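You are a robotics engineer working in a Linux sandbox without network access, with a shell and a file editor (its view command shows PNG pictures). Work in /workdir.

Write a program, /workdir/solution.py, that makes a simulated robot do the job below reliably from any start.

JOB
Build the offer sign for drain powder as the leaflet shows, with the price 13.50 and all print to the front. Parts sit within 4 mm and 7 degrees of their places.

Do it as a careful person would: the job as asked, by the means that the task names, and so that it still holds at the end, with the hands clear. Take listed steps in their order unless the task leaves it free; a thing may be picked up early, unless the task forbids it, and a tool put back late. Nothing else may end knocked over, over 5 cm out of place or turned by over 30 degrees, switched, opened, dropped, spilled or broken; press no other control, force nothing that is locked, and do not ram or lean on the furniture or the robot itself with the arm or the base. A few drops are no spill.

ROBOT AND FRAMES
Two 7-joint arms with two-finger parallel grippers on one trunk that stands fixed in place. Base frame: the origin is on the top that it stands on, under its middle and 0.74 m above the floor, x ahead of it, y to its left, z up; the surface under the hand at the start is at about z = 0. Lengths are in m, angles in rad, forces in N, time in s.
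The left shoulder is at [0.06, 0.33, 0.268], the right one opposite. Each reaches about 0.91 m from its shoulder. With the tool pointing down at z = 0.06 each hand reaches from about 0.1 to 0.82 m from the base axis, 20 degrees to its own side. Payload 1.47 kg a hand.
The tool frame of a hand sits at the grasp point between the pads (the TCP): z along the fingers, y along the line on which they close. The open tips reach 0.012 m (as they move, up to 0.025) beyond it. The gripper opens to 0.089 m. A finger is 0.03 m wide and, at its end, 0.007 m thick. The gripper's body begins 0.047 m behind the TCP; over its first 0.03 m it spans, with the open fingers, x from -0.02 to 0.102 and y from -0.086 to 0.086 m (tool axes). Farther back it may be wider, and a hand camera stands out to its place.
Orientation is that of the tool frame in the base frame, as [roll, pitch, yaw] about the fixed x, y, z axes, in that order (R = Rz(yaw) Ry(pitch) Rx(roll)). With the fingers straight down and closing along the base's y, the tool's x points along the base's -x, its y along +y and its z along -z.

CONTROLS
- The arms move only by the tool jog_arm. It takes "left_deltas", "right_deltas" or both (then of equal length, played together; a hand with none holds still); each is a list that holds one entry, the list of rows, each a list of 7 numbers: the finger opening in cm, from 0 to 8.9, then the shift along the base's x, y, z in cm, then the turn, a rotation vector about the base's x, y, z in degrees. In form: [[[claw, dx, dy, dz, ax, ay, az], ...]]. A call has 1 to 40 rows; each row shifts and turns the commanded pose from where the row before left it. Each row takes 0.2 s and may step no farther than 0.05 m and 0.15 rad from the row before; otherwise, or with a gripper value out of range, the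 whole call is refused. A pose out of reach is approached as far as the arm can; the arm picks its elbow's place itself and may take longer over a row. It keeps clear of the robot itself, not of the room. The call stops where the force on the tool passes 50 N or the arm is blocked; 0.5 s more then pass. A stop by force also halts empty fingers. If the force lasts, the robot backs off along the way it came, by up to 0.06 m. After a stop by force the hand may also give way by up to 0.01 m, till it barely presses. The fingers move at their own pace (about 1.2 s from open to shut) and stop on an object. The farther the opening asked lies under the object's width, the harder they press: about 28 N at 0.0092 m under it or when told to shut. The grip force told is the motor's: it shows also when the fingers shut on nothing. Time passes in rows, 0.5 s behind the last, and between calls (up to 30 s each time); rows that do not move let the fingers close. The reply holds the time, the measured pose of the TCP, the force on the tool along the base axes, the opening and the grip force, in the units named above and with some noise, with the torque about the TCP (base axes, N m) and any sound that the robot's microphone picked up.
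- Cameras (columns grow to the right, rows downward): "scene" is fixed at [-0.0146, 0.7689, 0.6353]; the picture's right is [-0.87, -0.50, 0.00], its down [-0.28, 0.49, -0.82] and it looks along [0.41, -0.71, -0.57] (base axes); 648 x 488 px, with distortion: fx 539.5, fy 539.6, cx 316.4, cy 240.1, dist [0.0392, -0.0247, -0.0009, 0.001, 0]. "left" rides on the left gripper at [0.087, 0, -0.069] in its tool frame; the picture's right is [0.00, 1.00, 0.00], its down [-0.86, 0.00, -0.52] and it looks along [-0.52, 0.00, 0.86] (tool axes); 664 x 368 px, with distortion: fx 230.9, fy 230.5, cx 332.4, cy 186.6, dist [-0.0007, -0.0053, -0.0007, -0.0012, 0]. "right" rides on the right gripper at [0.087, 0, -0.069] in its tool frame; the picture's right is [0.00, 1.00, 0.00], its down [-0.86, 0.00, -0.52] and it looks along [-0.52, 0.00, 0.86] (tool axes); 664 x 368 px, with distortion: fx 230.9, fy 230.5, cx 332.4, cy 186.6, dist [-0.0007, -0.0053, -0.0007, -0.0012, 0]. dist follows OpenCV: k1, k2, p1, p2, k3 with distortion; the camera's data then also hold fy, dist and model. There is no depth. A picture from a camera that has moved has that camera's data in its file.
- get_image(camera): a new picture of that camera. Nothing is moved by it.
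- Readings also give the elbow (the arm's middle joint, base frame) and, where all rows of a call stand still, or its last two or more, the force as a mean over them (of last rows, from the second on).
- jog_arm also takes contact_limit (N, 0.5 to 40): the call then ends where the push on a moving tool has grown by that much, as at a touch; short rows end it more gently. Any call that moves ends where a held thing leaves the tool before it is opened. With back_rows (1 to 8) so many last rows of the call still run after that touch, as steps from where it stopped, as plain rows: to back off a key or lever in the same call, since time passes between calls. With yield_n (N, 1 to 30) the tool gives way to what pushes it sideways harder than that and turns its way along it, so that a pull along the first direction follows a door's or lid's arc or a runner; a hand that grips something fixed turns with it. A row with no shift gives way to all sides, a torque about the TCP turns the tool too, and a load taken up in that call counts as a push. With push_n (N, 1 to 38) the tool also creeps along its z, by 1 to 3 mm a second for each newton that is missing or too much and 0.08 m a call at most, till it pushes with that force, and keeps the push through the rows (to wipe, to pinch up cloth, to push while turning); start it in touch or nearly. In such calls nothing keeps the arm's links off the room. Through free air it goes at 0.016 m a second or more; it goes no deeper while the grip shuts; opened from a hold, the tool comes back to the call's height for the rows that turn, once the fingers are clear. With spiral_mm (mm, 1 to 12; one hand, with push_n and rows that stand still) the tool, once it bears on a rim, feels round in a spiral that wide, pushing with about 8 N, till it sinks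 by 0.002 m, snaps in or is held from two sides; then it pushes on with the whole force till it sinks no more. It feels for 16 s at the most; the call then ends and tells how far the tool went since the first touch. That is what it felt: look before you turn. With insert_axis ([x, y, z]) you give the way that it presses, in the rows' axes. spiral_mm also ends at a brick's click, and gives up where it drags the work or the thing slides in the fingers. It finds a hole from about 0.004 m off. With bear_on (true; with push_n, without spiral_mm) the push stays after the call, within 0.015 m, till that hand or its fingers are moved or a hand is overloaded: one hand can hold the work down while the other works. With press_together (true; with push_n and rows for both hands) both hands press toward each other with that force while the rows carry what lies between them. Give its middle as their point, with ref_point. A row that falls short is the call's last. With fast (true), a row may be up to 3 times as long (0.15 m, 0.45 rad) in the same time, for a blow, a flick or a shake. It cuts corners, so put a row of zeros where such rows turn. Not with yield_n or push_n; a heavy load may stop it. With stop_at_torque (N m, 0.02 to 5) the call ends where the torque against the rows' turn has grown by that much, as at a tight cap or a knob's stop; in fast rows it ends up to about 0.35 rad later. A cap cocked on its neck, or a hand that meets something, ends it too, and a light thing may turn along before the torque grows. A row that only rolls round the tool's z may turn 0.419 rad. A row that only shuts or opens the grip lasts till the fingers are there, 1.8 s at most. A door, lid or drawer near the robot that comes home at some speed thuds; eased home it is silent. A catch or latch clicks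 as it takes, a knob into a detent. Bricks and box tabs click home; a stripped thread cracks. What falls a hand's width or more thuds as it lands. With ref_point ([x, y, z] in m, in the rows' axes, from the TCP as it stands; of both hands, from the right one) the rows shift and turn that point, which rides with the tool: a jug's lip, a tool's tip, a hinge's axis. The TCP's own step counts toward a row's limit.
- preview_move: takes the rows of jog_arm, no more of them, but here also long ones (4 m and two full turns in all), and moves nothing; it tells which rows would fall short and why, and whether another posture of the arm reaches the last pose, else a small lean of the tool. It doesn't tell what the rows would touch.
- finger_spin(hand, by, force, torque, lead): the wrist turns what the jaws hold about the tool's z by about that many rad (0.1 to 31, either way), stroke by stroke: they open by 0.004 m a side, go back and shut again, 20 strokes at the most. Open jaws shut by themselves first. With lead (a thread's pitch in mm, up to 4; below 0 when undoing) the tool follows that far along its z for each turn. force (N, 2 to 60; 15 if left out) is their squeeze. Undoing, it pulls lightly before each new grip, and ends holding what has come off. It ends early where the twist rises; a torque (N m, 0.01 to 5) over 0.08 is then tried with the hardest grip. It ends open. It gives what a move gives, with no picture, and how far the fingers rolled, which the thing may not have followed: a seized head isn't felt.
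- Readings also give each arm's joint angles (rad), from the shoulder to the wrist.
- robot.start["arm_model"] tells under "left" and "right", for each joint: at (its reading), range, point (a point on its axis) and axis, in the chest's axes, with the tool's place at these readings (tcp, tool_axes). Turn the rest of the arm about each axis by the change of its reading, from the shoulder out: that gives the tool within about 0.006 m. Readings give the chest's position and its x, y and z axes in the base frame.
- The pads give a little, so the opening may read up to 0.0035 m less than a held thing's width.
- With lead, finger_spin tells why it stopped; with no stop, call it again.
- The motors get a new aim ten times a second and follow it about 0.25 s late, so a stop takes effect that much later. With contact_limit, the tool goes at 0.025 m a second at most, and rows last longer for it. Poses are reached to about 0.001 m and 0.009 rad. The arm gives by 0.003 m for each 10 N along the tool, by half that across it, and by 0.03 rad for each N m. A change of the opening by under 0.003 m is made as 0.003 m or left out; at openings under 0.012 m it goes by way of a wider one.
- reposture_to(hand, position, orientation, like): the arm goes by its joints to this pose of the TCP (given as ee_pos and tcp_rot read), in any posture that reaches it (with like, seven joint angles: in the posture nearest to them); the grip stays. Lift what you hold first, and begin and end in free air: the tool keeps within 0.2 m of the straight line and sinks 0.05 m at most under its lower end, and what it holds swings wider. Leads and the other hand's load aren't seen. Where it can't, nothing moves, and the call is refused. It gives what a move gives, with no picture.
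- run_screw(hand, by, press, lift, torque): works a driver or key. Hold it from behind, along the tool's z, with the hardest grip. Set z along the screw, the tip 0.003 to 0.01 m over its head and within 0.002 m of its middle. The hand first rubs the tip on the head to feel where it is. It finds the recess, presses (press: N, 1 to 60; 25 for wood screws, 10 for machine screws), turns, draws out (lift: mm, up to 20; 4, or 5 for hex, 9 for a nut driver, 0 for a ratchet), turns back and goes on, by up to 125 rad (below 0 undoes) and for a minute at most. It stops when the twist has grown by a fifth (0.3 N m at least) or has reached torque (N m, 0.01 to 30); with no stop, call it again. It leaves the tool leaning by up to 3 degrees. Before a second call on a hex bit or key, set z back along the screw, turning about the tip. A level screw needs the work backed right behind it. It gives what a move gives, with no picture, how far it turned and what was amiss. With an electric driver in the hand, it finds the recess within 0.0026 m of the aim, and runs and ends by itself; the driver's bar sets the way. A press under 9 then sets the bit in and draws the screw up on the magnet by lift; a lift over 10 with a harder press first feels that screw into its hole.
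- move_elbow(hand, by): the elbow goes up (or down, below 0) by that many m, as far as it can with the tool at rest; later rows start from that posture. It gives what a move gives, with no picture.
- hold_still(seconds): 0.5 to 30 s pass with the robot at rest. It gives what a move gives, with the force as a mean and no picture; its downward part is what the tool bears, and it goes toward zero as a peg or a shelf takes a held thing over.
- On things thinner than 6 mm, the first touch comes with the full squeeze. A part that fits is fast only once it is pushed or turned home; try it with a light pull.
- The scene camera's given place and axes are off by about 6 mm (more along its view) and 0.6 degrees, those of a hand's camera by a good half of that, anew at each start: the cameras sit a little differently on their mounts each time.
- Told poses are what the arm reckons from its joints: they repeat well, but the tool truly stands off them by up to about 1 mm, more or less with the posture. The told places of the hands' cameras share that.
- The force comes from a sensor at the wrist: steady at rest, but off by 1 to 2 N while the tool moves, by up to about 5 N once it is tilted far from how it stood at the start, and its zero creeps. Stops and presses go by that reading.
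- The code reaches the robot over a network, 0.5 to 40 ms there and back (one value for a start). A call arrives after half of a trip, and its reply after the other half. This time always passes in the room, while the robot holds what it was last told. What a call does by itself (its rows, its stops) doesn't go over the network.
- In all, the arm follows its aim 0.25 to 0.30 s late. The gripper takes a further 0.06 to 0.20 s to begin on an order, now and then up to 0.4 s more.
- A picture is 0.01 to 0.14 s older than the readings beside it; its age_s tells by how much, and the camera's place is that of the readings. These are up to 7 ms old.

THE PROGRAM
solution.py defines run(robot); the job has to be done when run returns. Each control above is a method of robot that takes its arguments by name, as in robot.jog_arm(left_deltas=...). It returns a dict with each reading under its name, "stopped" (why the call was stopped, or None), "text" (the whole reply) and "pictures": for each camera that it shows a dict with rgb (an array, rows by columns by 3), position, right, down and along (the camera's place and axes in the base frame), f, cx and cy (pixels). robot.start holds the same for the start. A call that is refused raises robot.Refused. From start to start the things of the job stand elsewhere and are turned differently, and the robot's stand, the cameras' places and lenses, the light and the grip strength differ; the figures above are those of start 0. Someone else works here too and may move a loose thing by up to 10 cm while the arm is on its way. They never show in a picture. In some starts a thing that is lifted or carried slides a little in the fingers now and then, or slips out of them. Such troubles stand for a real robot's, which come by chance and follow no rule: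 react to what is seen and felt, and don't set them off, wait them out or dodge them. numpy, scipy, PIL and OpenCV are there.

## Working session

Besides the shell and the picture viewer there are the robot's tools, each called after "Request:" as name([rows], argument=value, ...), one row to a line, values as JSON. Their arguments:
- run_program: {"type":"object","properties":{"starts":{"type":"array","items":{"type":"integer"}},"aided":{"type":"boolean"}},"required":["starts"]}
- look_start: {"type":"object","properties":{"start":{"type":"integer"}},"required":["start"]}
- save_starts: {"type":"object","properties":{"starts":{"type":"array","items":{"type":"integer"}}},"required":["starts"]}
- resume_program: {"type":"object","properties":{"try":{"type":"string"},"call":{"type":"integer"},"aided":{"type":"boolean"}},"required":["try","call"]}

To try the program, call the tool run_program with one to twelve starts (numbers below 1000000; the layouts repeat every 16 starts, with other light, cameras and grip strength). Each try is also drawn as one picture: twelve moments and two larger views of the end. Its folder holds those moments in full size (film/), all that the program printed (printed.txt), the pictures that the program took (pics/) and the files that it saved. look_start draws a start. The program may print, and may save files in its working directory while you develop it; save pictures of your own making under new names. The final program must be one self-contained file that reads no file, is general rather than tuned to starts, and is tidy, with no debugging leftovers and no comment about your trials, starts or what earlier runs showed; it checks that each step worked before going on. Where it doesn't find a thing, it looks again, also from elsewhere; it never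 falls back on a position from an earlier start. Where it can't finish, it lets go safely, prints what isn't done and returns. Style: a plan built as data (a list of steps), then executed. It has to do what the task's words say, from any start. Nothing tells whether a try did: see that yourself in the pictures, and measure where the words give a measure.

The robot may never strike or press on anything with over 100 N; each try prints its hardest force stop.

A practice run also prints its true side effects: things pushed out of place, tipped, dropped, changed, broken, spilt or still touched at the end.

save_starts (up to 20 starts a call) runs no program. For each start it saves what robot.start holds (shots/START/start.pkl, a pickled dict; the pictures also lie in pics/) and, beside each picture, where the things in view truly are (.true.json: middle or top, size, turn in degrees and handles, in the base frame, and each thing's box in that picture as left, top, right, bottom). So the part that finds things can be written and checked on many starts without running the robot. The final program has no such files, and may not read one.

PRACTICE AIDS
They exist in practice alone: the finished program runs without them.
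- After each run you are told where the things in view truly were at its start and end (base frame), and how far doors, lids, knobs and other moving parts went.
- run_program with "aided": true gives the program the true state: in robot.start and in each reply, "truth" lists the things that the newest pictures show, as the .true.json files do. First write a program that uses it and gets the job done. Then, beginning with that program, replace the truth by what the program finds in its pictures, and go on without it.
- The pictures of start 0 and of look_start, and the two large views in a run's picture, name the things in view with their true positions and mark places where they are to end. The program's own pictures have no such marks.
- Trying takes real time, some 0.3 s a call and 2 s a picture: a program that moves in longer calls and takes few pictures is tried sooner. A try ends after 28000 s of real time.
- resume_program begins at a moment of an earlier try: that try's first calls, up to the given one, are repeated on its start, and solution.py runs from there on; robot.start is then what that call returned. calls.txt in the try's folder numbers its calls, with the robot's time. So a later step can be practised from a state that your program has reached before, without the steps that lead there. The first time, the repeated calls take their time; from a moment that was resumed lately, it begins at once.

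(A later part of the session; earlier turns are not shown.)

```bash
cd /workdir; sed -n 1,400p dev/p4_job.py
```

```text
# ---------------------------------------------------------------- the job

class Fitting(NamedTuple):
    """Where a part goes: its foot in the host's frame, how deep the two overlap, how much of it the fingers cover."""
    part: str
    host: str
    seat: tuple
    depth: float
    grip: float


ATTEMPTS = 10
OVERVIEWS = [(0.32, 0.27, -180), (0.25, 0.1, 0)]
FURTHER_VIEWS = [(0.42, 0.1, -180), (0.3, 0.45, 0), (0.3, 0.2, -90), (0.3, 0.2, 90), (0.25, 0.55, -180)]
BASE_VIEWS = [(0.24, -270), (0.19, -180), (0.17, -90)]
ON_THE_RIM = (0, 4)
RIM_TRIES = np.array([(0, 0), ON_THE_RIM, (0, 0), (0, 0.9), (0, -0.9), (1, 0), (-1, 0), (0, 1.8), (0, -1.8),
                      (1, 1), (-1, -1), (1, -1), (-1, 1), (2.2, 0), (-2.2, 0), (0, 2.8), (0, -2.8),
                      (3.4, 0), (-3.4, 0)]) / 1000
DRAWS = np.array([(reach * np.cos(way), reach * np.sin(way), 0)
                  for reach in (0.03, 0.06, 0.09, 0.12, 0.16) for way in np.radians(np.arange(0, 360, 20))])
WIDEST_GRIP, SQUEEZE, RUN_UP, TOO_DEEP = 0.07, 0.012, 0.08, 0.012
TABLE_MIDDLE = (0.33, 0, 0)
TABLE_SPOTS = np.array([(x, y, 0) for x in (0.2, 0.48) for y in (-0.45, -0.15, 0.15, 0.45)])


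def span_of(part, hold):
    return np.abs(hold[:3, 1]) @ part.size


def opening_for(span):
    return span + (0.024 if span < 0.02 else 0.01)


def holds_for(size, grip, pitches, shifts):
    """Ways to take a box by its front and back, as the tool's pose in its frame, with a cost; cheapest first."""
    width, _, height = size
    holds = []
    for pitch, shift, flip in itertools.product(np.radians(pitches), shifts, (0, np.pi)):
        if abs(shift) <= max(width / 2 - 0.012, 0):
            depth = min(grip - 0.019 * np.cos(pitch) - 0.016 * np.sin(pitch), 0.04 - 0.04 * pitch)
            pads = frame((shift, 0, height - depth), (0, 0, flip)) @ DOWN @ frame(turn=(0, pitch, 0))
            holds.append((3 * pitch + 25 * abs(shift) + (25 * shift) ** 2, pads @ frame((0, 0, -PAD_MIDDLE))))
    return sorted(holds, key=lambda each: each[0])


def carrying_holds(part, grip):
    """A thick part is too heavy to be carried by anything but its middle."""
    return holds_for(part.size, grip, (0, 15, 30, 40), (0,) if part.thick else (0, 0.012, -0.012, 0.03, -0.03))


def alike(hold, other):
    off = twist(inverse(hold) @ other)
    return np.linalg.norm(off[:3]) < 0.025 and np.linalg.norm(off[3:]) < 0.1


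def rests(part):
    """The poses in which a part lies squarely on the table over the origin, with its size along the room's axes."""
    for turn in Rotation.create_group("O"):
        size = np.abs(turn.as_matrix()) @ part.size
        if turn.as_matrix()[1].sum() > 0:
            yield frame((0, 0, size[2] / 2), turn.as_rotvec()) @ frame(-part.middle), size


def best_rest(part, hold):
    """The rest in which a hold can leave a part nearest to upright: the quarter turns still to go, and its pose."""
    best = np.inf, None
    for rest, _ in rests(part):
        turns = round(1 - rest[2, 2] + abs(rest[2, 1]) * (part.size[0] > WIDEST_GRIP))
        if turns < best[0] and (rest @ hold)[2, 2] < -0.49:
            lows = [edge_points([block], 1)[:, 2].min() for block in hand_blocks(rest @ hold, 0)]
            if min(lows) > -0.001 and min(lows[:2]) > 0.012:
                best = turns, rest
    return best


def turning_holds(part):
    """Ways to take a part from any side. They cost by the turns that they leave to go, their span and their lever."""
    holds = []
    for rest, size in rests(part):
        shifts = (0, 0.012, -0.012, 0.02, -0.02, 0.04, -0.04)
        for cost, hold in holds_for(size, min(size[2] - 0.0005, 0.036), (0, 25, 45, 60), shifts):
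            hold = inverse(rest) @ hold
            lever = np.linalg.norm(apply(hold, (0, 0, PAD_MIDDLE)) - part.middle) * part.size.prod()
            if size[1] < WIDEST_GRIP:
                holds.append((cost + 10 * best_rest(part, hold)[0] + 40 * size[1] + 6e5 * lever, hold))
    return sorted(holds, key=lambda each: each[0])


def tip_at(spot, yaw, pitch):
    """The tool's pose in which the lowest corner of the shut fingers is at a spot."""
    return hand_down(*spot, yaw) @ frame(turn=(0, pitch, 0)) @ frame((0.016 * np.sign(pitch), 0, -finger_reach(0)))


def pressing_holds(part):
    """Poses of the tool in a lying part's frame, in which the shut fingers bear on its upper side."""
    holds, along = [], np.eye(3)[part.size.argmax()] * part.size
    rise = (part.size / 2 / (np.abs(part.pose[2, :3]) + 1e-6)).min()
    for pitch, share, yaw in itertools.product(np.radians([25, 45, 60]), (0, 0.3, -0.3), range(0, 360, 30)):
        pose = tip_at(apply(part.pose, part.middle + share * along) + (0, 0, rise), np.radians(yaw), pitch)
        holds.append((pitch + 4 * abs(share), inverse(part.pose) @ pose))
    return sorted(holds, key=lambda each: each[0])


def pushing_holds(part, draw, things):
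    """The same for shut fingers that stand just behind a part, at its foot or its top, and have a free way."""
    holds, points = [], edge_points(part.blocks(), 0.004)
    backs = np.arange(0.12, 0, -0.003)[:, None] * draw / np.linalg.norm(draw)
    heights = [(0, points[:, 2].min() + 0.003), (0.5, points[:, 2].max() - 0.003)]
    for pitch, (cost, z), yaw in itertools.product(np.radians([0, 30]), heights, np.radians([90, 270, 0, 180])):
        pose = tip_at((*points.mean(axis=0)[:2], z), np.arctan2(draw[1], draw[0]) + yaw, pitch)
        gaps = distances((points + backs[:, None]).reshape(-1, 3), hand_blocks(pose, 0)).reshape(len(backs), -1).min(1)
        pose = frame(-backs[(gaps < 0.005).argmax() - 1]) @ pose
        if gaps.min() < 0 and slides_freely(hand_blocks(pose, 0), draw, things):
            holds.append((cost + pitch, inverse(part.pose) @ pose))
    return sorted(holds, key=lambda each: each[0])


def slides_freely(blocks, draw, things):
    """Whether blocks stay clear of things on a straight way, or as clear as they are."""
    shifts = np.linspace(0, draw, int(np.linalg.norm(draw) / 0.008) + 2)[:, None]
    gaps = np.minimum(*(distances((edge_points(moving, 0.02) + way).reshape(-1, 3), still).reshape(len(way), -1).min(1)
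                        for moving, way, still in [(blocks, shifts, things), (things, -shifts, blocks)]))
    return gaps[1:].min() > np.clip(gaps[0] - 0.001, -0.001, 0.01)


class Pickup(NamedTuple):
    """Where the part in hand came from, and the tool's pose in its frame as it was gripped."""
    parent: Body
    place: np.ndarray
    hold: np.ndarray

    @property
    def pose(self):
        return self.place if self.parent is None else self.parent.pose @ self.place


class Slot(NamedTuple):
    """Where a part stands in a host: its pose in the host's frame, and how deep the two overlap."""
    host: Body
    place: np.ndarray
    depth: float

    @property
    def pose(self):
        return self.host.pose @ self.place

    def has(self, part):
        return part.parent is self.host and np.allclose(part.place, self.place, atol=1e-4)


class Job:
    def __init__(self, robot):
        self.rig, self.scene = Rig(robot), Scene()
        self.arms, self.kit = list(self.rig.arms.values()), self.scene.kit
        self.homes = {part: Slot(part.parent, part.place, part.parent.size[2] - part.place[2, 3])
                      for part in self.kit.values() if part.parent}
        self.pickup = None

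    def seat(self, fitting):
        return Slot(self.kit[fitting.host], frame(fitting.seat), fitting.depth)

    # ------------------------------------------------------------ getting about

    def held_by(self, arm):
        return next((body for body in self.kit.values() if body.parent is arm), None)

    def surroundings(self, part):
        return self.scene.blocks(part) + [self.scene.leaflet] * (self.scene.leaflet is not None)

    def tallest(self, but=None):
        return max([0.13] + [edge_points([block], 1)[:, 2].max() for block in self.scene.blocks(but)])

    def clear_height(self, pose, part=None, hold=None):
        """The height of the TCP at which a hand, and the part it holds so, pass just over all of the kit."""
        hand = hand_blocks(pose, 0) + (part.blocks(pose @ inverse(hold)) if part else [])
        return self.tallest(part) + (0.035 if part else 0.02) + pose[2, 3] - edge_points(hand, 1)[:, 2].min()

    def may_graze_leaflet(self, arm, route):
        if self.scene.leaflet is None:
            return True
        part = self.held_by(arm)
        hand = edge_points(hand_blocks(np.eye(4), arm.claw) + (part.blocks(part.place) if part else []), 0.03)
        return distances(np.vstack([apply(pose, hand) for pose in arm.sweep(route)]), [self.scene.leaflet]).min() < 0.06

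    def cross(self, arm, goal):
        """Takes a hand with its load over all things to a pose."""
        part = self.held_by(arm)
        load = (part, inverse(part.place)) if part else ()
        height = max(self.clear_height(pose, *load) for pose in (arm.pose, goal)) + (0.055 if part else 0.07)
        arm.rise(height)
        route = arm.route(goal, height)
        if self.may_graze_leaflet(arm, route):
            height += max(LEAFLET_TOP - self.tallest(part) - 0.02, 0)
            arm.rise(height)
            route = arm.route(goal, height)
        for pose, posture in route:
            arm.swing(pose, posture)
        arm.set_claw(arm.claw)

    def park(self, arm):
        if not arm.is_at(arm.parking, 0.01, 0.1):
            self.cross(arm, arm.parking)

    def travel(self, arm, goal):
        self.park(arm.other)
        self.cross(arm, goal)

    # ------------------------------------------------------------ looking

    def look(self, arm):
        return Shot(self.rig.call("get_image", camera=arm.side)["pictures"][arm.side], arm)

    def looks(self, views):
        """A picture from each pair of arm and pose that can be reached."""
        for arm, pose in views:
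            if np.isfinite(arm.postures_for([pose])[1]):
                try:
                    self.travel(arm, pose)
                except NoWay:
                    continue
                yield self.look(arm)

    def overviews(self, arms, spots):
        return [(arm, hand_down(x, arm.sign * y, 0.4, np.radians(yaw))) for arm in arms for x, y, yaw in spots]

    def nearer_first(self, spot):
        return sorted(self.arms, key=lambda arm: -arm.sign * spot[1])

    def views_round(self, spot, height):
        """Views from a height of a spot on the table, from four sides."""
        return [(arm, hand_down(*spot[:2], height, yaw) @ frame((0.4 * height - 0.08, 0, 0)))
                for arm in self.nearer_first(spot) for yaw in np.radians([-180, 0, -90, 90])]

    def front_views(self, place, height):
        """Views of the front of what stands at a place, at a height, with the hand well off the leaflet."""
        views = []
        for arm, slope, side in itertools.product(self.nearer_first(place[:3, 3]), (42, 30), (0, 25, -25)):
            pose = (place @ frame((0, 0, height), (0, 0, np.radians(90 + side))) @ DOWN
                    @ frame(turn=(0, np.radians(25 - slope), 0)) @ frame((0.033, 0, -0.22)))
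            pose = raised(pose, max(self.clear_height(pose) - pose[2, 3], 0))
            if self.scene.leaflet is None or gap_between(hand_blocks(pose, OPEN), [self.scene.leaflet], 0.02) > 0.04:
                views.append((arm, pose))
        return views

    def find(self, body, shots, views):
        """Locates a body in the pictures at hand or, failing that, in new ones from the views."""
        more = self.looks(views)
        while len(shots) < 2 or not self.scene.search(shots, body):
            shot = next(more, None)
            if shot is None:
                raise Trouble(f"the {body.name} is not to be found")
            shots = [*shots[-2:], shot]

    def find_again(self, arm, root):
        """Looks round for a thing that is not where it was."""
        if not root.thick:
            return self.recover(root)
        self.find(root, [], self.views_round(root.pose[:3, 3], 0.4)
                  + self.overviews([arm, arm.other], OVERVIEWS + FURTHER_VIEWS))

    def examine(self, body, test, height=0.03, views=8):
        """Looks at a body's front, from so many places at the most, till a picture passes a test."""
        for _ in range(3):
            for shot in itertools.islice(self.looks(self.front_views(body.pose, height)), views):
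                if not self.scene.follow(shot, body.root):
                    self.find_again(shot.arm, body.root)
                    break
                if test(shot):
                    return True
            else:
                break
        return False

    def calibrate(self, arm):
        """Measures how a camera sits on its hand, from views of the base. Returns the pictures."""
        base = self.kit["base"]
        for _ in range(3):
            arm.mount, arm.calibrated = np.eye(4), False
            shots = list(self.looks(self.overviews([arm], OVERVIEWS)))
            self.find(base, shots, self.overviews([arm], FURTHER_VIEWS))
            x, y = base.pose[:2, 3]
            close = list(self.looks([(arm, hand_down(x, y, z, np.radians(yaw))) for z, yaw in BASE_VIEWS]))
            self.scene.calibrate(shots + close)
            if close and all(least_match(shot, [base], self.scene.bodies) > 0.5 for shot in close):
                return shots + close
        raise Trouble(f"the {arm.side} camera's views of the base do not agree")

    def survey(self):
        """Finds all things and reads their print."""
        for arm in self.arms:
            arm.rise(0.33)
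        shots = [shot for arm in self.arms for shot in self.calibrate(arm)]
        for name in ("head", "card holder", "figure holder", "post holder"):
            self.find(self.kit[name], shots, self.overviews(self.arms[::-1], FURTHER_VIEWS))
        self.scene.calibrate(shots, NARROW)
        ahead = [shot for shot in shots if shot.camera[0, 2] > 0.4 and shot.camera[2, 3] > 0.4]
        self.scene.leaflet = seek_leaflet(ahead, self.scene.bodies)
        if not (any(map(self.scene.read_cards, shots)) or self.examine(self.kit["card holder"], self.scene.read_cards)):
            raise Trouble("the product cards cannot be told apart")
        if not self.examine(self.kit["figure holder"], self.scene.read_figures):
            raise Trouble("the figures cannot be read")

    # ------------------------------------------------------------ taking

    def choose_hold(self, part, holds, places, refused=(), run_up=0, shut=False, limit=np.inf):
        """The cost, the arm and the hold that serve best at all these poses of a part.
        With a run-up, the hand comes down so far behind each and goes on along its fingers."""
        things, choice = self.surroundings(part), (limit, None, None)
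        for cost, hold in holds:
            if cost >= choice[0]:
                break
            ends = [place @ hold for place in places]
            # Across a slope, the lower finger would meet the ground before a thin edge.
            askew = not shut and span_of(part, hold) > 0.02 and abs(ends[0][2, 1]) > 40 * part.size[1]
            if ends[0][2, 2] > -0.45 or askew:
                continue
            ways = []
            for end in ends:
                start = end @ frame((0, 0, -run_up))
                heights = np.linspace(start[2, 3], self.clear_height(end, part, hold) + 0.055, 4)
                ways.append([end] * (run_up > 0) + [at_height(start, z) for z in heights])
            opening = 0 if shut else opening_for(span_of(part, hold))
            gap = min(gap_between(hand_blocks(raised(pose, 0.006), opening), [*things, TABLE])
                      for pose in (sum(ways, []) if run_up else ends))
            if run_up:
                closed = hand_blocks(ends[0], 0) if shut else hand_blocks(raised(ends[0], 0.006), span_of(part, hold))
                gap = min(gap, gap_between(closed, things) + 0.002 * (not shut))
            for arm in self.arms:
                if gap < 0.002 or any(arm is other and alike(hold, same) for other, same in refused):
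                    continue
                total = cost + 100 * max(0.012 - gap, 0)
                for way in ways:
                    if total < choice[0]:
                        total += arm.postures_for(way, things)[1]
                if total < choice[0]:
                    choice = total, arm, hold
        return choice

    def choices(self, part, holds, places, refused, run_up=0, shut=False):
        """Pairs of arm and hold from the best on. Each joins the refused, so that its like is not given again."""
        while (choice := self.choose_hold(part, holds, places, refused, run_up, shut)[1:])[0]:
            refused.append(choice)
            yield choice

    def approach(self, arm, part, hold):
        """Brings the open fingers round a part, looking on the way whether it is still there."""
        grasp, root = part.pose @ hold, part.root
        arm.set_claw(opening_for(span_of(part, hold)))
        self.travel(arm, at_height(grasp, self.clear_height(grasp)))
        if not arm.can_move(grasp):
            raise NoWay(f"the {arm.side} hand does not get down to the {part.name}")
        for lift in (0.04, 0):
            if not self.scene.follow(self.look(arm), root):
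                self.find_again(arm, root)
                raise Trouble(f"the {root.name} was not where it had been")
            if not alike(part.pose @ hold, grasp):
                raise Trouble(f"the {root.name} stands otherwise than it seemed")
            goal = raised(part.pose @ hold, lift)
            arm.move(at_height(goal, arm.aim[2, 3]))
            arm.move(goal, contact_limit=6)

    def grip(self, part, holds, seats=()):
        """Closes on a part in a hold that also serves at its seats. Returns the arm, or None if there is no hold."""
        for arm, hold in self.choices(part, holds, [part.pose, *seats], []):
            try:
                self.approach(arm, part, hold)
            except NoWay:
                continue
            if self.close_on(arm, part, hold):
                return arm
            expected = part.pose
            self.find_again(arm, part.root)
            if part.parent and alike(part.pose, expected):
                part.put(None)
                self.recover(part, expected[:3, 3])
            raise Trouble(f"the fingers did not close on the {part.name}")
        return None

    def close_on(self, arm, part, hold):
        """Shuts the fingers, and opens them again unless they have the part. Returns whether they have."""
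        arm.span = span_of(part, hold)
        arm.set_claw(arm.span - SQUEEZE if arm.span > 0.03 else 0)
        if not arm.loaded:
            arm.set_claw(min(max(opening_for(arm.span), arm.width + 0.01), OPEN))
            return False
        self.pickup = Pickup(part.parent, part.place, hold)
        off = twist(inverse(arm.pose) @ part.pose @ hold) * (1, 0, 1, 0, 1, 0)
        part.put(arm.pose @ frame(off[:3], off[3:]) @ inverse(hold), arm)
        return True

    def way_out(self, arm, part, holds, seat):
        """The short, free, straight way along the table to where one of the holds serves best."""
        things = self.fixtures(part)
        blocks = part.blocks() + hand_blocks(raised(arm.aim, 0.006), opening_for(arm.span))
        best, way = np.inf, None
        for draw in DRAWS:
            cost = 20 * np.linalg.norm(draw)
```

```bash
cd /workdir; sed -n 401,760p dev/p4_job.py
```

```text
            shifts = [frame(draw * share) for share in (0.25, 0.5, 0.75, 1)]
            if (cost < best and (shifts[-1] @ part.pose)[0, 3] > 0.03 and slides_freely(blocks, draw, things)
                    and np.isfinite(arm.postures_for([shift @ arm.aim for shift in shifts])[1])):
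                cost += self.choose_hold(part, holds, [shifts[-1] @ part.pose, seat])[0]
                if cost < best and arm.can_move(shifts[-1] @ arm.aim):
                    best, way = cost, shifts[-1]
        return way

    def draw_out(self, part, fitting, seat):
        """Takes a part that stands in a corner by one end, and slides it to where it can be picked up."""
        arm = self.grip(part, holds_for(part.size, fitting.grip, (0, 20, 40, 55), np.arange(-0.072, 0.073, 0.012)))
        if arm is None:
            raise Trouble(f"no hand reaches the {part.name}")
        way = self.way_out(arm, part, carrying_holds(part, fitting.grip), seat)
        if way is not None:
            arm.feel(raised(way @ arm.aim, 0.001), 8)
        self.let_go(arm, part, None, levelled(part.pose))

    def take(self, part, fitting, fussy):
        """Picks a part up and lifts it clear; if fussy, only while it stays deep in the fingers."""
        holds, seat = carrying_holds(part, fitting.grip), self.seat(fitting).pose
        arm = self.grip(part, holds, [seat])
        if arm is None and part.parent is None:
            self.draw_out(part, fitting, seat)
            arm = self.grip(part, holds, [seat])
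        if arm is None:
            raise Trouble(f"no hand can carry the {part.name} to its seat")
        grasp, before = arm.aim.copy(), self.look(arm)
        arm.move(raised(grasp, 0.035), contact_limit=12)
        self.check_hold(arm, part)
        if self.scene.has_slid(before, self.look(arm), part) and fussy:
            self.lower(arm, part, grasp)
            raise Trouble(f"the {part.name} slid in the fingers as it was lifted")
        arm.rise(self.clear_height(arm.aim, part, inverse(part.place)))
        self.check_hold(arm, part)

    def check_hold(self, arm, part):
        if not arm.loaded:
            raise Trouble(f"the {part.name} has left the fingers")

    def let_go(self, arm, part, parent, place):
        arm.set_claw(opening_for(arm.span))
        part.parent, part.place = parent, place
        arm.move(raised(arm.aim, 0.06))

    def lower(self, arm, part, grasp):
        """Lowers the part in hand till it stands where it came from, and lets go."""
        arm.feel(raised(grasp, -0.008), 6, 0.0015)
        self.let_go(arm, part, self.pickup.parent, self.pickup.place)

    def carry(self, arm, part, goal):
        """Takes the part in hand to over a pose of the hand: straight and as low as things allow, or else over all."""
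        start, things = arm.aim, self.surroundings(part)
        shift, turn = (goal - start)[:3, 3] * (1, 1, 0), turn_between(start, goal)
        line = [frame(start[:3, 3] + share * shift, share * turn) @ frame(-start[:3, 3]) @ start
                for share in np.linspace(0, 1, 16)]
        for lift in (0, 0.03, 0.06, 0.1, 0.14):
            way = [raised(pose, lift) for pose in line]
            loads = (hand_blocks(pose, arm.width) + part.blocks(pose @ part.place) for pose in way)
            if (all(gap_between(load, [*things, TABLE], 0.02) > 0.015 for load in loads)
                    and np.isfinite(arm.postures_for(way, things)[1])):
                arm.move(way[0])
                if arm.can_move(way[-1]):
                    return arm.move(way[-1])
        self.travel(arm, at_height(goal, self.clear_height(goal, part, inverse(part.place))))

    def put_back(self, arm, part):
        grasp = self.pickup.pose @ self.pickup.hold
        self.carry(arm, part, grasp)
        arm.feel(at_height(grasp, min(grasp[2, 3] + 0.05, arm.aim[2, 3])), 6)
        self.lower(arm, part, grasp)

    # ------------------------------------------------------------ after a fall

    def seek(self, arm, part, seat):
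        """Finds a part that is out of the fingers where it came from or in its seat, or else recovers it."""
        home, spot = self.pickup[:2], arm.pose[:3, 3]
        near_home = np.linalg.norm(spot[:2] - (self.pickup.pose @ self.pickup.hold)[:2, 3]) < 0.03
        part.parent, part.place = home
        arm.rise(self.clear_height(arm.pose))
        arm.set_claw(OPEN)
        for part.parent, part.place in [home, seat[:2]] if near_home else [seat[:2], home]:
            if part.parent and self.examine(part, lambda shot: self.scene.shows_front(shot, part), views=3):
                return
        part.put(None)
        self.recover(part, spot)

    def circle(self, part):
        """Pictures of a part from its four sides, however it lies."""
        middle, level = apply(part.pose, part.middle), part.pose[:2, np.abs(part.pose[2, :3]).argmin()]
        sides = [frame(middle, (0, 0, np.arctan2(*level[::-1]) + k * np.pi / 2)) for k in range(4)]
        return [shot for side in sides for shot in itertools.islice(self.looks(self.front_views(side, 0)), 1)]

    def find_fallen(self, part, spot):
        """Looks for a part where it is thought to be, round a spot, then all over the table. Returns close views."""
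        spots = iter([spot, *sorted(TABLE_SPOTS, key=lambda each: np.linalg.norm(each - spot))])
        while not (part.located and self.scene.follow_loose(shots := self.circle(part), part)):
            spot = next(spots, None)
            if spot is None:
                raise Lost(f"the {part.name} has fallen and is not to be found")
            self.scene.search_fallen(list(itertools.islice(self.looks(self.views_round(spot, 0.3)), 4)), part)
        return shots

    def fixtures(self, part):
        return [*self.surroundings(part), *TRUNK, *(arm.column() for arm in self.arms)]

    def most_open(self, part, spots):
        """The order of spots on the table from the roomy, central and near ones on."""
        room = np.minimum(distances(spots, self.fixtures(part)), 0.12)
        remote = sum(np.linalg.norm((spots - spot)[:, :2], axis=1) for spot in (TABLE_MIDDLE, part.pose[:3, 3]))
        return np.argsort(0.15 * remote - room)

    def open_places(self, arm, part, hold, holds):
        """Poses in the open, in the best rest, where an arm can set a part down and one of the holds takes it on."""
        turns, rest = best_rest(part, hold)
        spots, things = np.mgrid[0.22:0.51:0.04, -0.44:0.45:0.04, 0:1].reshape(3, -1).T, self.surroundings(part)
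        for spot in spots[self.most_open(part, spots)[:60:3]]:
            places = [frame(spot, (0, 0, yaw)) @ rest for yaw in np.radians(np.arange(0, 360, 45))]
            for place in sorted(places, key=lambda each: np.linalg.norm(turn_between(part.pose, each))):
                if (gap_between(part.blocks(place), things) > 0.03
                        and self.choose_hold(part, [(0, hold)], [place], [(arm.other, hold)])[0] < 3
                        and self.choose_hold(part, holds, [place], (), RUN_UP, limit=10 * max(turns, 1) - 1)[1]):
                    yield place

    def free_slots(self, arm, part, hold):
        """The empty slots, of the holders or the sign, in which an arm can stand a part in the best rest."""
        slots = [*self.homes.items(), *((self.kit[fitting.part], self.seat(fitting)) for fitting in FITTINGS)]
        rest, things, found = best_rest(part, hold)[1], self.surroundings(part), []
        for (owner, slot), yaw in itertools.product(slots, np.radians([0, 90, 180, 270])):
            slot = slot._replace(place=slot.place @ frame(turn=(0, 0, yaw)) @ rest)
            if (owner.boxes == part.boxes and not part.thick and not alike(slot.pose, self.pickup.pose)
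                    and (np.abs(slot.place[:2, :3]) @ part.size < part.size[:2] + 1e-4).all()
                    and gap_between(part.blocks(raised(slot.pose, slot.depth + 0.003)), things) > 0.002):
                cost = self.choose_hold(part, [(0, hold)], [slot.pose], [(arm.other, hold)], limit=5)
                if cost[1]:
                    found.append((cost[0] + 3 * np.linalg.norm((slot.pose - part.pose)[:3, 3]), slot))
        return [slot for _, slot in sorted(found, key=lambda each: each[0])]

    def reach_in(self, part, holds, places, refused, shut=False):
        """Brings the first hand that gets there along its fingers to a part; at a flat one, on down to a touch.
        Returns the arm and the hold, or None."""
        flat = shut or part.size[np.abs(part.pose[2, :3]).argmax()] < 0.015
        for arm, hold in itertools.islice(self.choices(part, holds, places, refused, RUN_UP, shut), 6):
            goal, span = part.pose @ hold, 0 if shut else span_of(part, hold)
            start = goal @ frame((0, 0, -RUN_UP))
            with suppress(NoWay):
                arm.set_claw(0 if shut else opening_for(span))
                self.travel(arm, at_height(start, self.clear_height(start)))
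                arm.move(start, contact_limit=6)
                if not arm.can_move(goal):
                    continue
                if arm.feel(raised(goal, 0.01), 6) or arm.feel(raised(goal, -0.01 * flat), 3, 0.0012):
                    # The tips come forward as they close.
                    arm.move(arm.aim @ frame((0, 0, min(finger_reach(arm.claw) - finger_reach(span) + 0.002, 0))))
                return arm, hold
        return None

    def turn_over(self, arm, hold, part, holds):
        """Takes a part as it lies and sets it down, in a slot or in the open, as near to upright as the hold allows."""
        origin, parent, opening = part.pose, part.parent, arm.claw
        clear = raised(arm.aim, 0.075) if parent else origin @ hold @ frame((0, 0, -RUN_UP))
        if not self.close_on(arm, part, hold) or arm.feel(raised(arm.aim, 0.005), 12) or arm.feel(clear, 12):
            arm.set_claw(opening)
            part.put(origin, parent)
            arm.move(clear, contact_limit=12)
            raise Trouble("it did not come along")
        for slot in self.free_slots(arm, part, hold)[:3]:
            with suppress(NoWay):
                if self.insert(part, slot, sighted=False):
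                    return self.let_go(arm, part, slot.host, slot.place)
                break
        places = ((None, place) for place in self.open_places(arm, part, hold, holds))
        for where in itertools.chain(places, [self.pickup[:2]]):
            self.pickup = Pickup(*where, inverse(part.place))
            with suppress(NoWay):
                return self.put_back(arm, part)
        raise Trouble("it cannot be set down")

    def shift(self, part, holds, tried):
        """Moves a part that no hand can take toward the open with shut fingers; otherwise than the times tried."""
        things, level = self.fixtures(part), np.abs(part.pose[2, :3]).max() > 0.99
        draws = [draw for draw in DRAWS[self.most_open(part, apply(part.pose, part.middle) + DRAWS)]
                 if slides_freely(part.blocks(raised(part.pose, 0.004)), draw, things)]
        draws = draws[tried:] + draws[:tried]
        for pressing in (True, False) if level and tried % 2 == 0 else (False, True):
            refused = []
            useful = (draw for draw in draws[:20 * level:2]
                      if self.choose_hold(part, holds, [frame(draw) @ part.pose], (), RUN_UP)[1])
            for draw in itertools.chain(useful, draws):
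                touches = pressing_holds(part) if pressing else pushing_holds(part, draw, things)
                if reached := self.reach_in(part, touches, [part.pose, frame(draw) @ part.pose], refused, shut=True):
                    arm = reached[0]
                    if pressing:
                        part.put(frame(arm.rub(draw)) @ part.pose)
                    else:
                        part.put(None)
                        arm.shove(draw)
                    arm.move(arm.aim @ frame((0, 0, -RUN_UP)), contact_limit=12)
                    return arm.set_claw(OPEN)
        if tried >= 2:
            raise Lost(f"the {part.name} has fallen out of reach")

    def recover(self, part, spot=None):
        """Finds a fallen part and, a quarter turn at a time, stands it upright in a slot or on the table."""
        holds, refused, shifts = turning_holds(part), [], itertools.count()
        for _ in range(3 * ATTEMPTS):
            shots = self.find_fallen(part, part.pose[:3, 3] if part.located else spot)
            spot = part.pose[:3, 3]
            read = self.scene.read_print(shots, part)
            if read and part.pose[2, 2] > 0.995 and (part.parent or part.pose[2, 3] < 0.004):
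                return part.put(part.pose if part.parent else levelled(part.pose), part.parent)
            if part.size[[0, 2]].min() > WIDEST_GRIP and abs(part.pose[2, 1]) > 0.97:
                raise Lost(f"the {part.name} lies flat and is too wide for the fingers")
            try:
                if reached := self.reach_in(part, holds, [part.pose], refused):
                    self.turn_over(*reached, part, holds)
                else:
                    self.shift(part, holds, next(shifts))
                refused.clear()
            except Trouble as trouble:
                arm = part.parent if isinstance(part.parent, Arm) else None
                if isinstance(trouble, Lost) or (arm and arm.loaded):
                    raise Lost(trouble) from None
                print(f"While standing the {part.name} up: {trouble}.")
                if arm:
                    spot = arm.pose[:3, 3]
                    part.put(None)
                    arm.set_claw(OPEN)
        raise Lost(f"the {part.name} has fallen and no hand gets it upright")

    # ------------------------------------------------------------ fitting

    def sight_host(self, shot, part, host):
        self.check_hold(shot.arm, part)
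        if part.thick and not self.scene.follow_held(shot, part, 0.02, 0.25):
            self.put_back(shot.arm, part)
            raise Trouble(f"the {part.name} had shifted in the fingers")
        if not self.scene.follow(shot, host.root):
            self.find_again(shot.arm, host.root)
            raise Trouble(f"the {host.root.name} was not where it had been")

    def insert(self, part, slot, sighted=True):
        """Brings a held part over a slot, if sighted with looks at the host, and lowers it.
        Returns whether it stands deep in it."""
        arm, host, rim = part.parent, slot.host, slot.depth

        def tool_at(height, aside=(0, 0)):
            return host.pose @ frame((*aside, height)) @ slot.place @ inverse(part.place)

        def foot_height():
            return (part.pose - slot.pose)[2] @ (*part.middle, 1)

        if sighted:
            high = self.clear_height(tool_at(0), part, inverse(part.place))
            sides = (0.09, -0.09) if part.thick else (0,)
            shot = next(self.looks([(arm, at_height(tool_at(0, (0, side)), high)) for side in sides]), None)
            if shot is None:
                raise Trouble(f"the {arm.side} hand does not reach the {host.name}")
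            self.sight_host(shot, part, host)
        else:
            self.carry(arm, part, tool_at(0))
        for attempt, aside in enumerate(RIM_TRIES * (1, -1 if slot.place[1, 3] > 0 else 1)):
            arm.move(at_height(tool_at(0, aside), arm.aim[2, 3]))
            if not arm.feel(tool_at(rim + 0.012, aside), 6):
                if sighted and not part.thick:
                    self.sight_host(self.look(arm), part, host)
                arm.move(at_height(tool_at(0, aside), arm.aim[2, 3]))
                if not arm.feel(tool_at(rim + 0.007, aside), 6):
                    arm.feel(tool_at(-TOO_DEEP - 0.002, aside), 4, 0.0012)
            arm.push_on(tool_at(-TOO_DEEP)[2, 3])
            self.check_hold(arm, part)
            if foot_height() < -TOO_DEEP:  # Nothing has stopped it, so it is beside the slot.
                arm.move(raised(arm.aim, rim + 0.012 - foot_height()))
                return False
            if foot_height() < rim - 0.006:
                return True
            if attempt == 1:
                # A part that has slid in the fingers stops high even in its seat; the rim tells how low it hangs.
                part.put(raised(part.pose, min(rim - foot_height(), 0)), arm)
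            arm.move(raised(arm.aim, 0.01 if attempt else rim + 0.008))
        return False

    def confirm(self, arm, part, seat):
        """Makes sure that a part just let go stands in its seat. Of a card, only the front tells that."""
        shot = self.look(arm)
        if not (self.scene.follow(shot, seat.host.root) and self.scene.shows(shot, part)) or part.name in CARD_PRINT:
            self.seek(arm, part, seat)

    def assemble(self, fitting):
        """Fits a part; after a mishap it finds out how things stand and goes on from there."""
        part, seat = self.kit[fitting.part], self.seat(fitting)
        for attempt in range(ATTEMPTS):
            try:
                if isinstance(part.parent, Arm) and not part.parent.loaded:
                    self.seek(part.parent, part, seat)
                if not seat.has(part) and not isinstance(part.parent, Arm):
                    self.take(part, fitting, fussy=attempt < ATTEMPTS / 2)
                if not seat.has(part):
                    arm = part.parent
                    if not self.insert(part, seat):
                        if part.thick:
                            self.put_back(arm, part)
                        raise Trouble(f"the {part.name} did not go in")
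                    self.let_go(arm, part, seat.host, seat.place)
                    self.confirm(arm, part, seat)
            except Trouble as trouble:
                if isinstance(trouble, Lost) or not part.located:
                    raise
                print(f"While fitting the {part.name}: {trouble}.")
            if seat.has(part):
                if any(other.host == part.name for other in FITTINGS):
                    self.scene.wobbly[part] = seat.place
                return
        raise Trouble(f"it failed {ATTEMPTS} times")

    def inspect(self):
        """Looks from the front for every part of the sign, and reads its print."""
        unseen = {fitting.part for fitting in FITTINGS}

        def tick_off(shot):
            unseen.difference_update([name for name in unseen if self.scene.shows_front(shot, self.kit[name])])
            return not unseen

        if not any(self.examine(self.kit["base"], tick_off, height, views=3) for height in (0.15, 0.05)):
            raise Trouble(f"no picture shows these in their places: {', '.join(sorted(unseen))}")

    def withdraw(self, arm):
        """Sets down what a hand still holds and takes it out of the way."""
        part = self.held_by(arm)
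        if part and arm.loaded:
            self.put_back(arm, part)
        self.park(arm)


PRICE = "1350"
FITTINGS = [Fitting("drain powder card", "base", (0, -0.04, 0.014), 0.0105, 0.035),
            Fitting("post", "base", (0, 0.012, 0.014), 0.028, 0.05),
            Fitting("head", "post", (0, 0, 0.1), 0.02, 0.036),
            *(Fitting(f"figure {figure}", "head", (x, TILE_ROW, 0.026), 0.014, 0.045)
              for figure, x in zip(PRICE, TILE_SLOTS)),
            Fitting("offer card", "head", (0, CARD_ROW, 0.024), 0.016, 0.059)]
PLAN = [("find the parts", Job.survey, ()),
        *((f"fit the {fitting.part}", Job.assemble, (fitting,)) for fitting in FITTINGS),
        ("check the sign", Job.inspect, ())]


def run(robot):
    job = Job(robot)
    for done, (task, action, arguments) in enumerate(PLAN):
        try:
            action(job, *arguments)
        except Exception as trouble:  # Whatever has gone wrong, the hands are still to be cleared.
            print(f"Stopped: {trouble}. Not done: {', '.join(step[0] for step in PLAN[done:])}.")
            break
        print(f"Done: {task}.")
    for arm in job.arms:
        try:
            job.withdraw(arm)
        except (Trouble, robot.Refused) as trouble:
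            print(f"The {arm.side} hand is not clear: {trouble}.")
```

```bash
cd /workdir; cat dev/ed.py; cat dev/resume.py; cat dev/h1.py; cat dev/ld.py; cat dev/debug.py
```

```text
A='/workdir/dev/p2_arm.py'; J='/workdir/dev/p4_job.py'; S='/workdir/dev/p3c_scene.py'; V='/workdir/dev/p3_vision.py'; M='/workdir/dev/p1_model.py'; F='/workdir/dev/p3b_fallen.py'; D='/workdir/dev/debug.py'
def sub(path, old, new):
    s=open(path).read(); assert s.count(old)==1, (path, old, s.count(old))
    open(path,'w').write(s.replace(old,new))
def between(path, a, b, new):
    s=open(path).read(); i=s.index(a); j=s.index(b,i); open(path,'w').write(s[:i]+new+s[j:])
# resume.py [-x extra.py] RUN:N:part ... : dbg build that restores the job from the last picture <= N and recovers + fits the part
import sys, glob, os, pickle, base64, zlib, subprocess
args=sys.argv[1:]; extra=''
if args[0]=='-x': extra=open(args[1]).read(); args=args[2:]
states=[]
for a in args:
    run,n,part=a.split(':'); d=f'/workdir/runs/{run}'
    fs=sorted(glob.glob(d+'/s*.pkl'),key=lambda f:int(os.path.basename(f)[1:-4]))
    k=max(i for i,f in enumerate(fs) if int(os.path.basename(f)[1:-4])<=int(n))
    calls=[l.split() for l in open(d+'/calls.txt')]
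    gi=[c for c in calls if c[-1]=='get_image']; gi=gi[len(gi)-len(fs):]
    s=pickle.load(open(fs[k],'rb')); s.pop('pic'); s['state'].pop('truth',None); s['part']=part.replace('_',' ')
    states.append(s); call=int(gi[k][0])-1
    while [c for c in calls if c[0]==str(call)][0][-1] in('get_image','preview_move'): call-=1
    print(run,'call',call,'t',s['state']['t'])
subprocess.run(['/workdir/dev/build.sh','dbg'])
open('/workdir/solution.py','a').write(f'''
import base64, zlib
STATES = pickle.loads(zlib.decompress(base64.b64decode({base64.b64encode(zlib.compress(pickle.dumps(states)))!r})))
def body(job, part):
    job.recover(part, part.pose[:3, 3] if part.located else job.arms[0].pose[:3, 3])
    job.assemble(next(f for f in FITTINGS if f.part == part.name))
{extra}
def run(robot):
    global PLAN
    s = min(STATES, key=lambda s: sum(np.abs(np.subtract(s['state'][k], robot.start[k])).sum() for k in ('left_ee_pos', 'right_ee_pos', 't')))
    robot.start = {{**s['state'], **robot.start}}
    def restore(job):
        fresh = make_kit(); job.kit.clear()
        for name, boxes, slots, par, place in s['kit']:
            twin = fresh.get(name) or make_kit()['tile 0' if name.startswith('figure ') else 'product card 0']
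            twin.name = name; job.kit[name] = twin
        for name, boxes, slots, par, place in s['kit']:
            b = job.kit[name]; b.place = place; b.parent = None if par is None else job.rig.arms.get(par) or job.kit[par]
        job.scene.leaflet = s['leaflet']; job.scene.wobbly = [job.kit[n] for n in s['wobbly']]
        for a in job.arms: a.mount, a.calibrated = s['mounts'][a.side]
        rehome(job); body(job, job.kit[s['part']])
    PLAN = [('resumed', restore, ())]
    try: _run(robot)
    except Exception as e:
        import traceback; log('Stopped CRASH', traceback.format_exc()); _print('CRASH', repr(e)[:150])
''')
exec(open('/workdir/dev/h0.py').read())
import time
kind=sys.argv[1]
for k,(tag,job,h,shots,t) in enumerate(head_cases(kind)):
    if len(sys.argv)>2 and k%2!=int(sys.argv[2]): continue
    t0=time.time(); sc=job.scene
    getattr(sc,kind)(shots,h)
    if not h.located: print(tag,'MISS'); continue
    m=outline_match(shots,h,sc.bodies); place=h.place; c=apply(h.pose,h.middle)
    s=f"{tag} e{np.linalg.norm(c-t['centre'])*1000:.0f} tilt {np.degrees(np.arccos(np.clip(h.pose[2,2],-1,1))):.0f}/{t['tilt']} z{c[2]*1000:.0f}/{t['centre'][2]*1000:.0f} m{m[0]:.2f} {time.time()-t0:.0f}s"
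    if kind!='search_fallen':
        D=[];B=[]
        for turn in np.pi*np.eye(4,3,-1):
            h.place=place@h.about_middle(turn)
            D.append(max(3*dot_contrast(x,h,sc.bodies) for x in shots))
            b=[0]
            for x in shots:
                v=apply(inverse(h.pose),x.camera[:3,3])-h.middle
                if v[2]>.45*np.linalg.norm(v): b.append(bridge_contrast([x],h,sc.bodies))
            B.append(b[1:])
        s+=' D '+' '.join(f'{x:.1f}' for x in D)+' B '+'|'.join(' '.join(f'{x:.1f}' for x in b) for b in B)
    print(s,flush=True)
import sys, pickle, glob, os
os.environ['OMP_NUM_THREADS']='1'
import numpy as np, cv2
src=''.join(open(f'/workdir/dev/{p}').read() for p in sorted(os.listdir('/workdir/dev')) if p[0]=='p' and p[1].isdigit() and p.endswith('.py'))
exec(compile(src,'sol','exec'))
np.set_printoptions(precision=1, suppress=True, linewidth=200)
TN = {'base': 'sign base', 'head': 'sign head', 'post': 'sign post', **{f'figure {d}': f'figure {w} tile' for d, w in zip('0123578', 'zero one two three five seven eight'.split())}}

def rehome(job):
    spots = {**{f'figure {d}': k for d, k in zip('5820317', range(7))}}
    fresh = make_kit(); job.homes = {}
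    for name, b in job.kit.items():
        t = fresh.get(name) or (fresh[f'tile {spots[name]}'] if name in spots else fresh['product card %d' % (name != 'drain powder card')])
        if t.parent: job.homes[b] = Slot(job.kit[t.parent.name], t.place, t.parent.size[2] - t.place[2, 3])
class FakeRobot:
    class Refused(Exception): pass
def moment(path, job=None):
    d=pickle.load(open(path,'rb'))
    if job is None:
        r=FakeRobot(); r.start=d['state']; job=Job(r)
    job.rig.state=dict(d['state'])
    old=list(job.kit.values()) if not hasattr(job,'_orig') else job._orig
    job._orig=old
    fresh=make_kit()
    job.kit.clear()
    for name,boxes,slots,par,place in d['kit']:
        twin=fresh.get(name) or make_kit()['tile 0' if name.startswith('figure ') else 'product card 0']
        twin.name=name; job.kit[name]=twin
    for name,boxes,slots,par,place in d['kit']:
        b=job.kit[name]; b.place=place; b.parent=None if par is None else job.rig.arms.get(par) or job.kit[par]
    job.scene.leaflet=d.get('leaflet'); job.scene.wobbly={job.kit[n]:frame(next(f.seat for f in FITTINGS if f.part==n)) for n in d['wobbly']}
    for a in job.arms:
        a.mount,a.calibrated=d['mounts'][a.side]; a.aim=a.pose
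    rehome(job)
    shot=Shot(d['pic'],job.rig.arms[d['side']])
    return job,shot
def truth(job,body):
    return {t['name']: t for t in job.rig.state.get('truth', [])}.get(TN.get(body.name, body.name))
def versus(job, body):
    t = truth(job,body)
    if not t or not body.located: return ''
    c = apply(body.pose, (0, 0, t['size'][2] / 2))
    return f"{body.name} err {(c - t['centre']) * 1000} yaw {(np.degrees(heading(body.pose)) - t['yaw'] + 90) % 180 - 90:.1f} tilt {t['tilt']}"
def draw(shot, bodies, allb, scale=2, crop=None, gain=1.6):
    im=cv2.resize(np.clip(shot.lens['rgb']*gain,0,255).astype(np.uint8),None,fx=scale,fy=scale,interpolation=cv2.INTER_CUBIC)
    for b in bodies:
        t=trace(shot,b,allb,1.5)
        px=shot.project(apply(shot.pose_of(b),t.points))[0]
        for p in px: cv2.circle(im,tuple(int(round(v)) for v in (p+.5)*scale-.5),1,(0,255,0),-1)
    if crop: x0,y0,x1,y1=crop; im=im[y0*scale:y1*scale,x0*scale:x1*scale]
    return im
def grid(ims,cols,out='/workdir/a.png'):
    h=max(i.shape[0] for i in ims); w=max(i.shape[1] for i in ims)
    G=np.zeros((h*((len(ims)+cols-1)//cols),w*cols,3),np.uint8)
    for k,i in enumerate(ims): G[k//cols*h:k//cols*h+i.shape[0],k%cols*w:k%cols*w+i.shape[1]]=i
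    cv2.imwrite(out,G[...,::-1])


# ======== DEBUG
import pickle, time
np.set_printoptions(precision=1, suppress=True, linewidth=200)
TN = {'base': 'sign base', 'head': 'sign head', 'post': 'sign post', **{f'figure {d}': f'figure {w} tile' for d, w in zip('0123578', 'zero one two three five seven eight'.split())}}
import builtins
_print = builtins.print
def log(*a):
    with open('log.txt', 'a') as f: _print(*a, file=f)
def print(*a):
    log(*a)
    t = ' '.join(map(str, a))
    if t.startswith(('Stopped', 'The ')): _print(t[:100])
_call = Rig.call
def call(self, control, **a):
    self.n = getattr(self, 'n', 0) + 1
    r = _call(self, control, **a)
    if r.get('stopped'):
        side = a.get('hand') or ('left' if 'left_deltas' in a else 'right')
        print(f'   [{self.n}] {control} STOP {r["stopped"][:75]}', np.array(r.get(f'{side}_wrist_force', [0])), np.array(r[f'{side}_ee_pos']) * 1000, 'w', r[f'{side}_gripper_width'], 't', r['t'])
    for line in r.get('text', '').split('\n'):
        if 'sound' in line.lower(): print(f'   [{self.n}]', line)
    return r
Rig.call = call
def versus(job, body):
    t = {t['name']: t for t in job.rig.state.get('truth', [])}.get(TN.get(body.name, body.name))
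    if not t or not body.located: return ''
    c = apply(body.pose, (0, 0, t['size'][2] / 2))
    return f"{body.name} err {(c - t['centre']) * 1000} yaw {(np.degrees(heading(body.pose)) - t['yaw'] + 90) % 180 - 90:.1f} tilt {t['tilt']}"
_init = Job.__init__
def init(self, robot):
    global JOB
    JOB = self; _init(self, robot); self.rig.n = 0
Job.__init__ = init
_look = Job.look
def look(self, arm):
    s = _look(self, arm)
    ref = lambda p: None if p is None else p.name if isinstance(p, Body) else p.side
    pickle.dump({'pic': s.lens, 'state': {k: v for k, v in self.rig.state.items() if k != 'pictures'}, 'side': arm.side, 'leaflet': self.scene.leaflet,
                 'kit': [(b.name, [tuple(x) for x in b.boxes], [tuple(x) for x in b.slots], ref(b.parent), b.place) for b in self.kit.values()], 'wobbly': [b.name for b in self.scene.wobbly],
                 'mounts': {a.side: (a.mount, a.calibrated) for a in self.arms}}, open(f's{self.rig.n:03d}.pkl', 'wb'))
    h = self.held_by(arm)
    if h: print(f'   [{self.rig.n}] held', versus(self, h), 'w', arm.width)
    return s
Job.look = look
def wrap(cls, name, say):
    f = getattr(cls, name)
    def g(self, *a, **k):
        r = f(self, *a, **k); t = say(self, r, *a)
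        if t: print(f'   [{JOB.rig.n}] {name}', t)
        return r
    setattr(cls, name, g)
_follow = Scene.follow
def follow(self, shot, root):
    p = root.pose; ok = _follow(self, shot, root); tr = [root] + [w for w in self.wobbly if w.root is root]
    print(f'   [{JOB.rig.n}] follow', ok, root.name, 'by', (root.pose - p)[:3, 3] * 1000, f'{least_match(shot, tr, self.bodies):.2f}', *[f'{versus(JOB, b)} |' for b in tr])
    return ok
Scene.follow = follow
wrap(Scene, 'search', lambda s, r, shots, b: f'{r} {b.name} {s.rating(shots, b) if b.located else 0:.2f} {versus(JOB, b)}')
wrap(Scene, 'shows', lambda s, r, shot, b: f'{r} {b.name} {outline_match([shot], b, s.bodies)[0]:.2f} {versus(JOB, b)}')
wrap(Scene, 'shows_front', lambda s, r, shot, b: b.name.startswith('figure') and f'{r} {b.name} {(lambda x: x if x is None else x * 100)(figure_scores(shot, b, s.bodies))}')
wrap(Scene, 'follow_held', lambda s, r, shot, b, *a: f'{r} {outline_match([shot], b, [])[0]:.2f} {versus(JOB, b)}')
wrap(Scene, 'has_slid', lambda s, r, a, b, part: f'{r} {part.name}')
_approach = Job.approach
def approach(self, arm, part, hold):
    print(f'   [{self.rig.n}] choose_hold {part.name} {arm.side} shift {(hold @ frame((0, 0, PAD_MIDDLE)))[0, 3] * 1000:.0f} pitch {np.degrees(np.arccos(-hold[2, 2])):.0f} x {hold[0, 0]:.0f}')
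    return _approach(self, arm, part, hold)
Job.approach = approach
wrap(Job, 'way_out', lambda s, r, *a: f'DRAW {r if r is None else r[:2, 3] * 1000}')
wrap(Job, 'insert', lambda s, r, part, f, *a: f"{r} {(inverse(f.pose) @ part.pose)[:3, 3] * 1000} t {s.rig.state['t']}" + ('' if r else ' REC'))
wrap(Job, 'free_slots', lambda s, r, *a: f"REC {[(x.host.name[:4], round(x.place[0, 3] * 1000), round(x.place[2, 2])) for x in r[:3]]} of {len(r)}")
wrap(Scene, 'shows_in_slot', lambda s, r, shots, b: f'REC {r} {len(shots)} shots')
wrap(Job, 'may_graze_leaflet', lambda s, r, *a: r and s.scene.leaflet is not None and 'GRAZE')
wrap(Job, 'survey', lambda s, r: 'leaflet ' + ('NONE' if s.scene.leaflet is None else f'{s.scene.leaflet[0][:2, 3] * 1000} {np.degrees(heading(s.scene.leaflet[0])):.0f}'))
wrap(Job, 'put_back', lambda s, r, *a: f'PUTBACK {s.pickup.pose[:2, 3] * 1000}')
wrap(Job, 'seek', lambda s, r, arm, part, f: f'SEEK found {part.name} in {part.parent and part.parent.name}')
wrap(Arm, 'can_move', lambda s, r, g: not r and f'CANNOT {s.side} {g[:3, 3] * 1000}')
_swing = Arm.swing
def swing(self, goal, posture, splits=2):
    if splits < 2: print(f'   [{self.rig.n}] SPLIT', splits, self.joints, posture)
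    try: _swing(self, goal, posture, splits)
    except NoWay as t:
        print(f'   [{self.rig.n}] NOWAY', self.side, goal[:3, 3] * 1000, goal[:3, 2], str(t)[:150], self.pose[:3, 3] * 1000); raise
    if not self.is_at(goal, 0.003, 0.02): print(f'   [{self.rig.n}] INEXACT', self.side, goal[:3, 3] * 1000, self.pose[:3, 3] * 1000, np.degrees(turn_between(self.pose, goal)), self.rig.state['text'][:200])
Arm.swing = swing
def lie(job, b):
    if not b.located: return 'NOT FOUND'
    t = {t['name']: t for t in job.rig.state.get('truth', [])}.get(TN.get(b.name, b.name)); c = apply(b.pose, b.middle)
    return f"{b.name} at {c * 1000} up {b.pose[2, :3]}" + (f" err {(c - t['centre']) * 1000} tilt {np.degrees(np.arccos(np.clip(b.pose[2, 2], -1, 1))):.0f}/{t['tilt']}" if t else ' unseen')
wrap(Scene, 'search_fallen', lambda s, r, shots, b: 'REC ' + lie(JOB, b))
wrap(Scene, 'follow_loose', lambda s, r, shots, b: f'REC {r} {len(shots)} shots {outline_match(shots, b, s.bodies)[0] if r else 0:.2f}')
wrap(Scene, 'read_print', lambda s, r, shots, b: f'REC {r} {max([0] + [print_match(x, b, s.bodies) for x in shots]):.2f} ' + lie(JOB, b))
_turn_over = Job.turn_over
def turn_over(self, arm, hold, part, holds):
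    print(f'   [{self.rig.n}] turn_over REC {arm.side} w{span_of(part, hold) * 1000:.0f} pitch {np.degrees(np.arccos(min(1, -(part.pose @ hold)[2, 2]))):.0f} left {best_rest(part, hold)[0]}')
    return _turn_over(self, arm, hold, part, holds)
Job.turn_over = turn_over
wrap(Arm, 'rub', lambda s, r, d: f'REC {d * 1000} {r * 1000} {s.reading("wrist_force")}')
wrap(Job, 'shift', lambda s, r, part, h, n: 'REC ' + lie(s, part))
wrap(Arm, 'shove', lambda s, r, d: f'REC {d * 1000} to {s.pose[:3, 3] * 1000} {s.pose[:3, 2]}')
_set_claw = Arm.set_claw
def set_claw(self, o):
    w = self.width; _set_claw(self, o)
    if o < self.span and w > .002 and self.width < w - .002: print(f'   [{self.rig.n}] shut {self.width} z {self.pose[2, 3]:.4f}')
Arm.set_claw = set_claw
wrap(Job, 'close_on', lambda s, r, arm, part, hold: f'{r} w {arm.width}')
def true(job, b):
    t = {t['name']: t for t in job.rig.state.get('truth', [])}.get(TN.get(b.name, b.name))
    return f"{np.array(t['centre']) * 1000} t{t['tilt']}" if t else '-'
_let_go = Job.let_go
def let_go(self, arm, part, parent, place):
    before, thought = true(self, part), apply(part.pose, part.middle) * 1000
    _let_go(self, arm, part, parent, place)
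    if parent is None: print(f'   [{self.rig.n}] DOWN REC', thought, before, '>', true(self, part))
Job.let_go = let_go
_run = run
def run(robot):
    try: _run(robot)
    except Exception as e:
        import traceback; log('Stopped CRASH', traceback.format_exc()); _print('CRASH', repr(e)[:150])

def rehome(job):
    spots = {**{f'figure {d}': k for d, k in zip('5820317', range(7))}}
    fresh = make_kit(); job.homes = {}
    for name, b in job.kit.items():
        t = fresh.get(name) or (fresh[f'tile {spots[name]}'] if name in spots else fresh['product card %d' % (name != 'drain powder card')])
        if t.parent: job.homes[b] = Slot(job.kit[t.parent.name], t.place, t.parent.size[2] - t.place[2, 3])

def traced(f):
    def g(*a, **k):
        try: return f(*a, **k)
        except Trouble: raise
        except Exception as e:
            import traceback; log('Stopped CRASH', traceback.format_exc()); raise
    return g
PLAN = [(t, traced(getattr(Job, f.__name__) if hasattr(Job, f.__name__) else f), a) for t, f, a in PLAN]
```

```bash
cd /workdir; ls runs | tail -20; sed -n 385,425p runs/051_start117/calls.txt | cut -c1-220; cat runs/051_start117/printed.txt | cut -c1-250
```

```text
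048_start107
048_start108
048_start109
048_start110
048_start111
048_start112
049_start107
050_start107
051_start113
051_start114
051_start115
051_start116
051_start117
051_start118
051_start119
051_start120
051_start121
051_start122
051_start123
051_start124
385 720.7 s get_image
386 725.4 s jog_arm
387 726.4 s jog_arm
388 728.9 s reposture_to
389 730.4 s reposture_to
390 732.0 s reposture_to
391 733.7 s jog_arm
392 736.4 s reposture_to
393 738.0 s reposture_to
394 740.3 s reposture_to
395 742.6 s reposture_to
396 744.7 s reposture_to
397 745.8 s reposture_to
398 746.8 s jog_arm
399 751.2 s jog_arm
400 751.2 s preview_move
401 754.6 s jog_arm
402 757.0 s jog_arm
403 758.4 s jog_arm
404 759.2 s jog_arm
405 762.8 s jog_arm
406 765.3 s jog_arm
407 765.4 s preview_move
408 766.4 s jog_arm
409 768.1 s jog_arm
410 776.2 s jog_arm
411 777.2 s jog_arm
412 778.6 s jog_arm
413 780.2 s jog_arm
414 780.3 s preview_move
415 780.4 s preview_move
416 780.5 s preview_move
417 781.4 s jog_arm
418 781.5 s preview_move
419 781.6 s preview_move
420 781.7 s preview_move
421 782.5 s jog_arm
422 782.6 s preview_move
423 782.7 s preview_move
424 782.8 s preview_move
425 783.7 s jog_arm
Stopped: the head has fallen and is not to be found. Not done: fit the head, fit the figure 1, fit t
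The left hand is not clear: the left arm finds no way: it found no way there; nothing moved.
```

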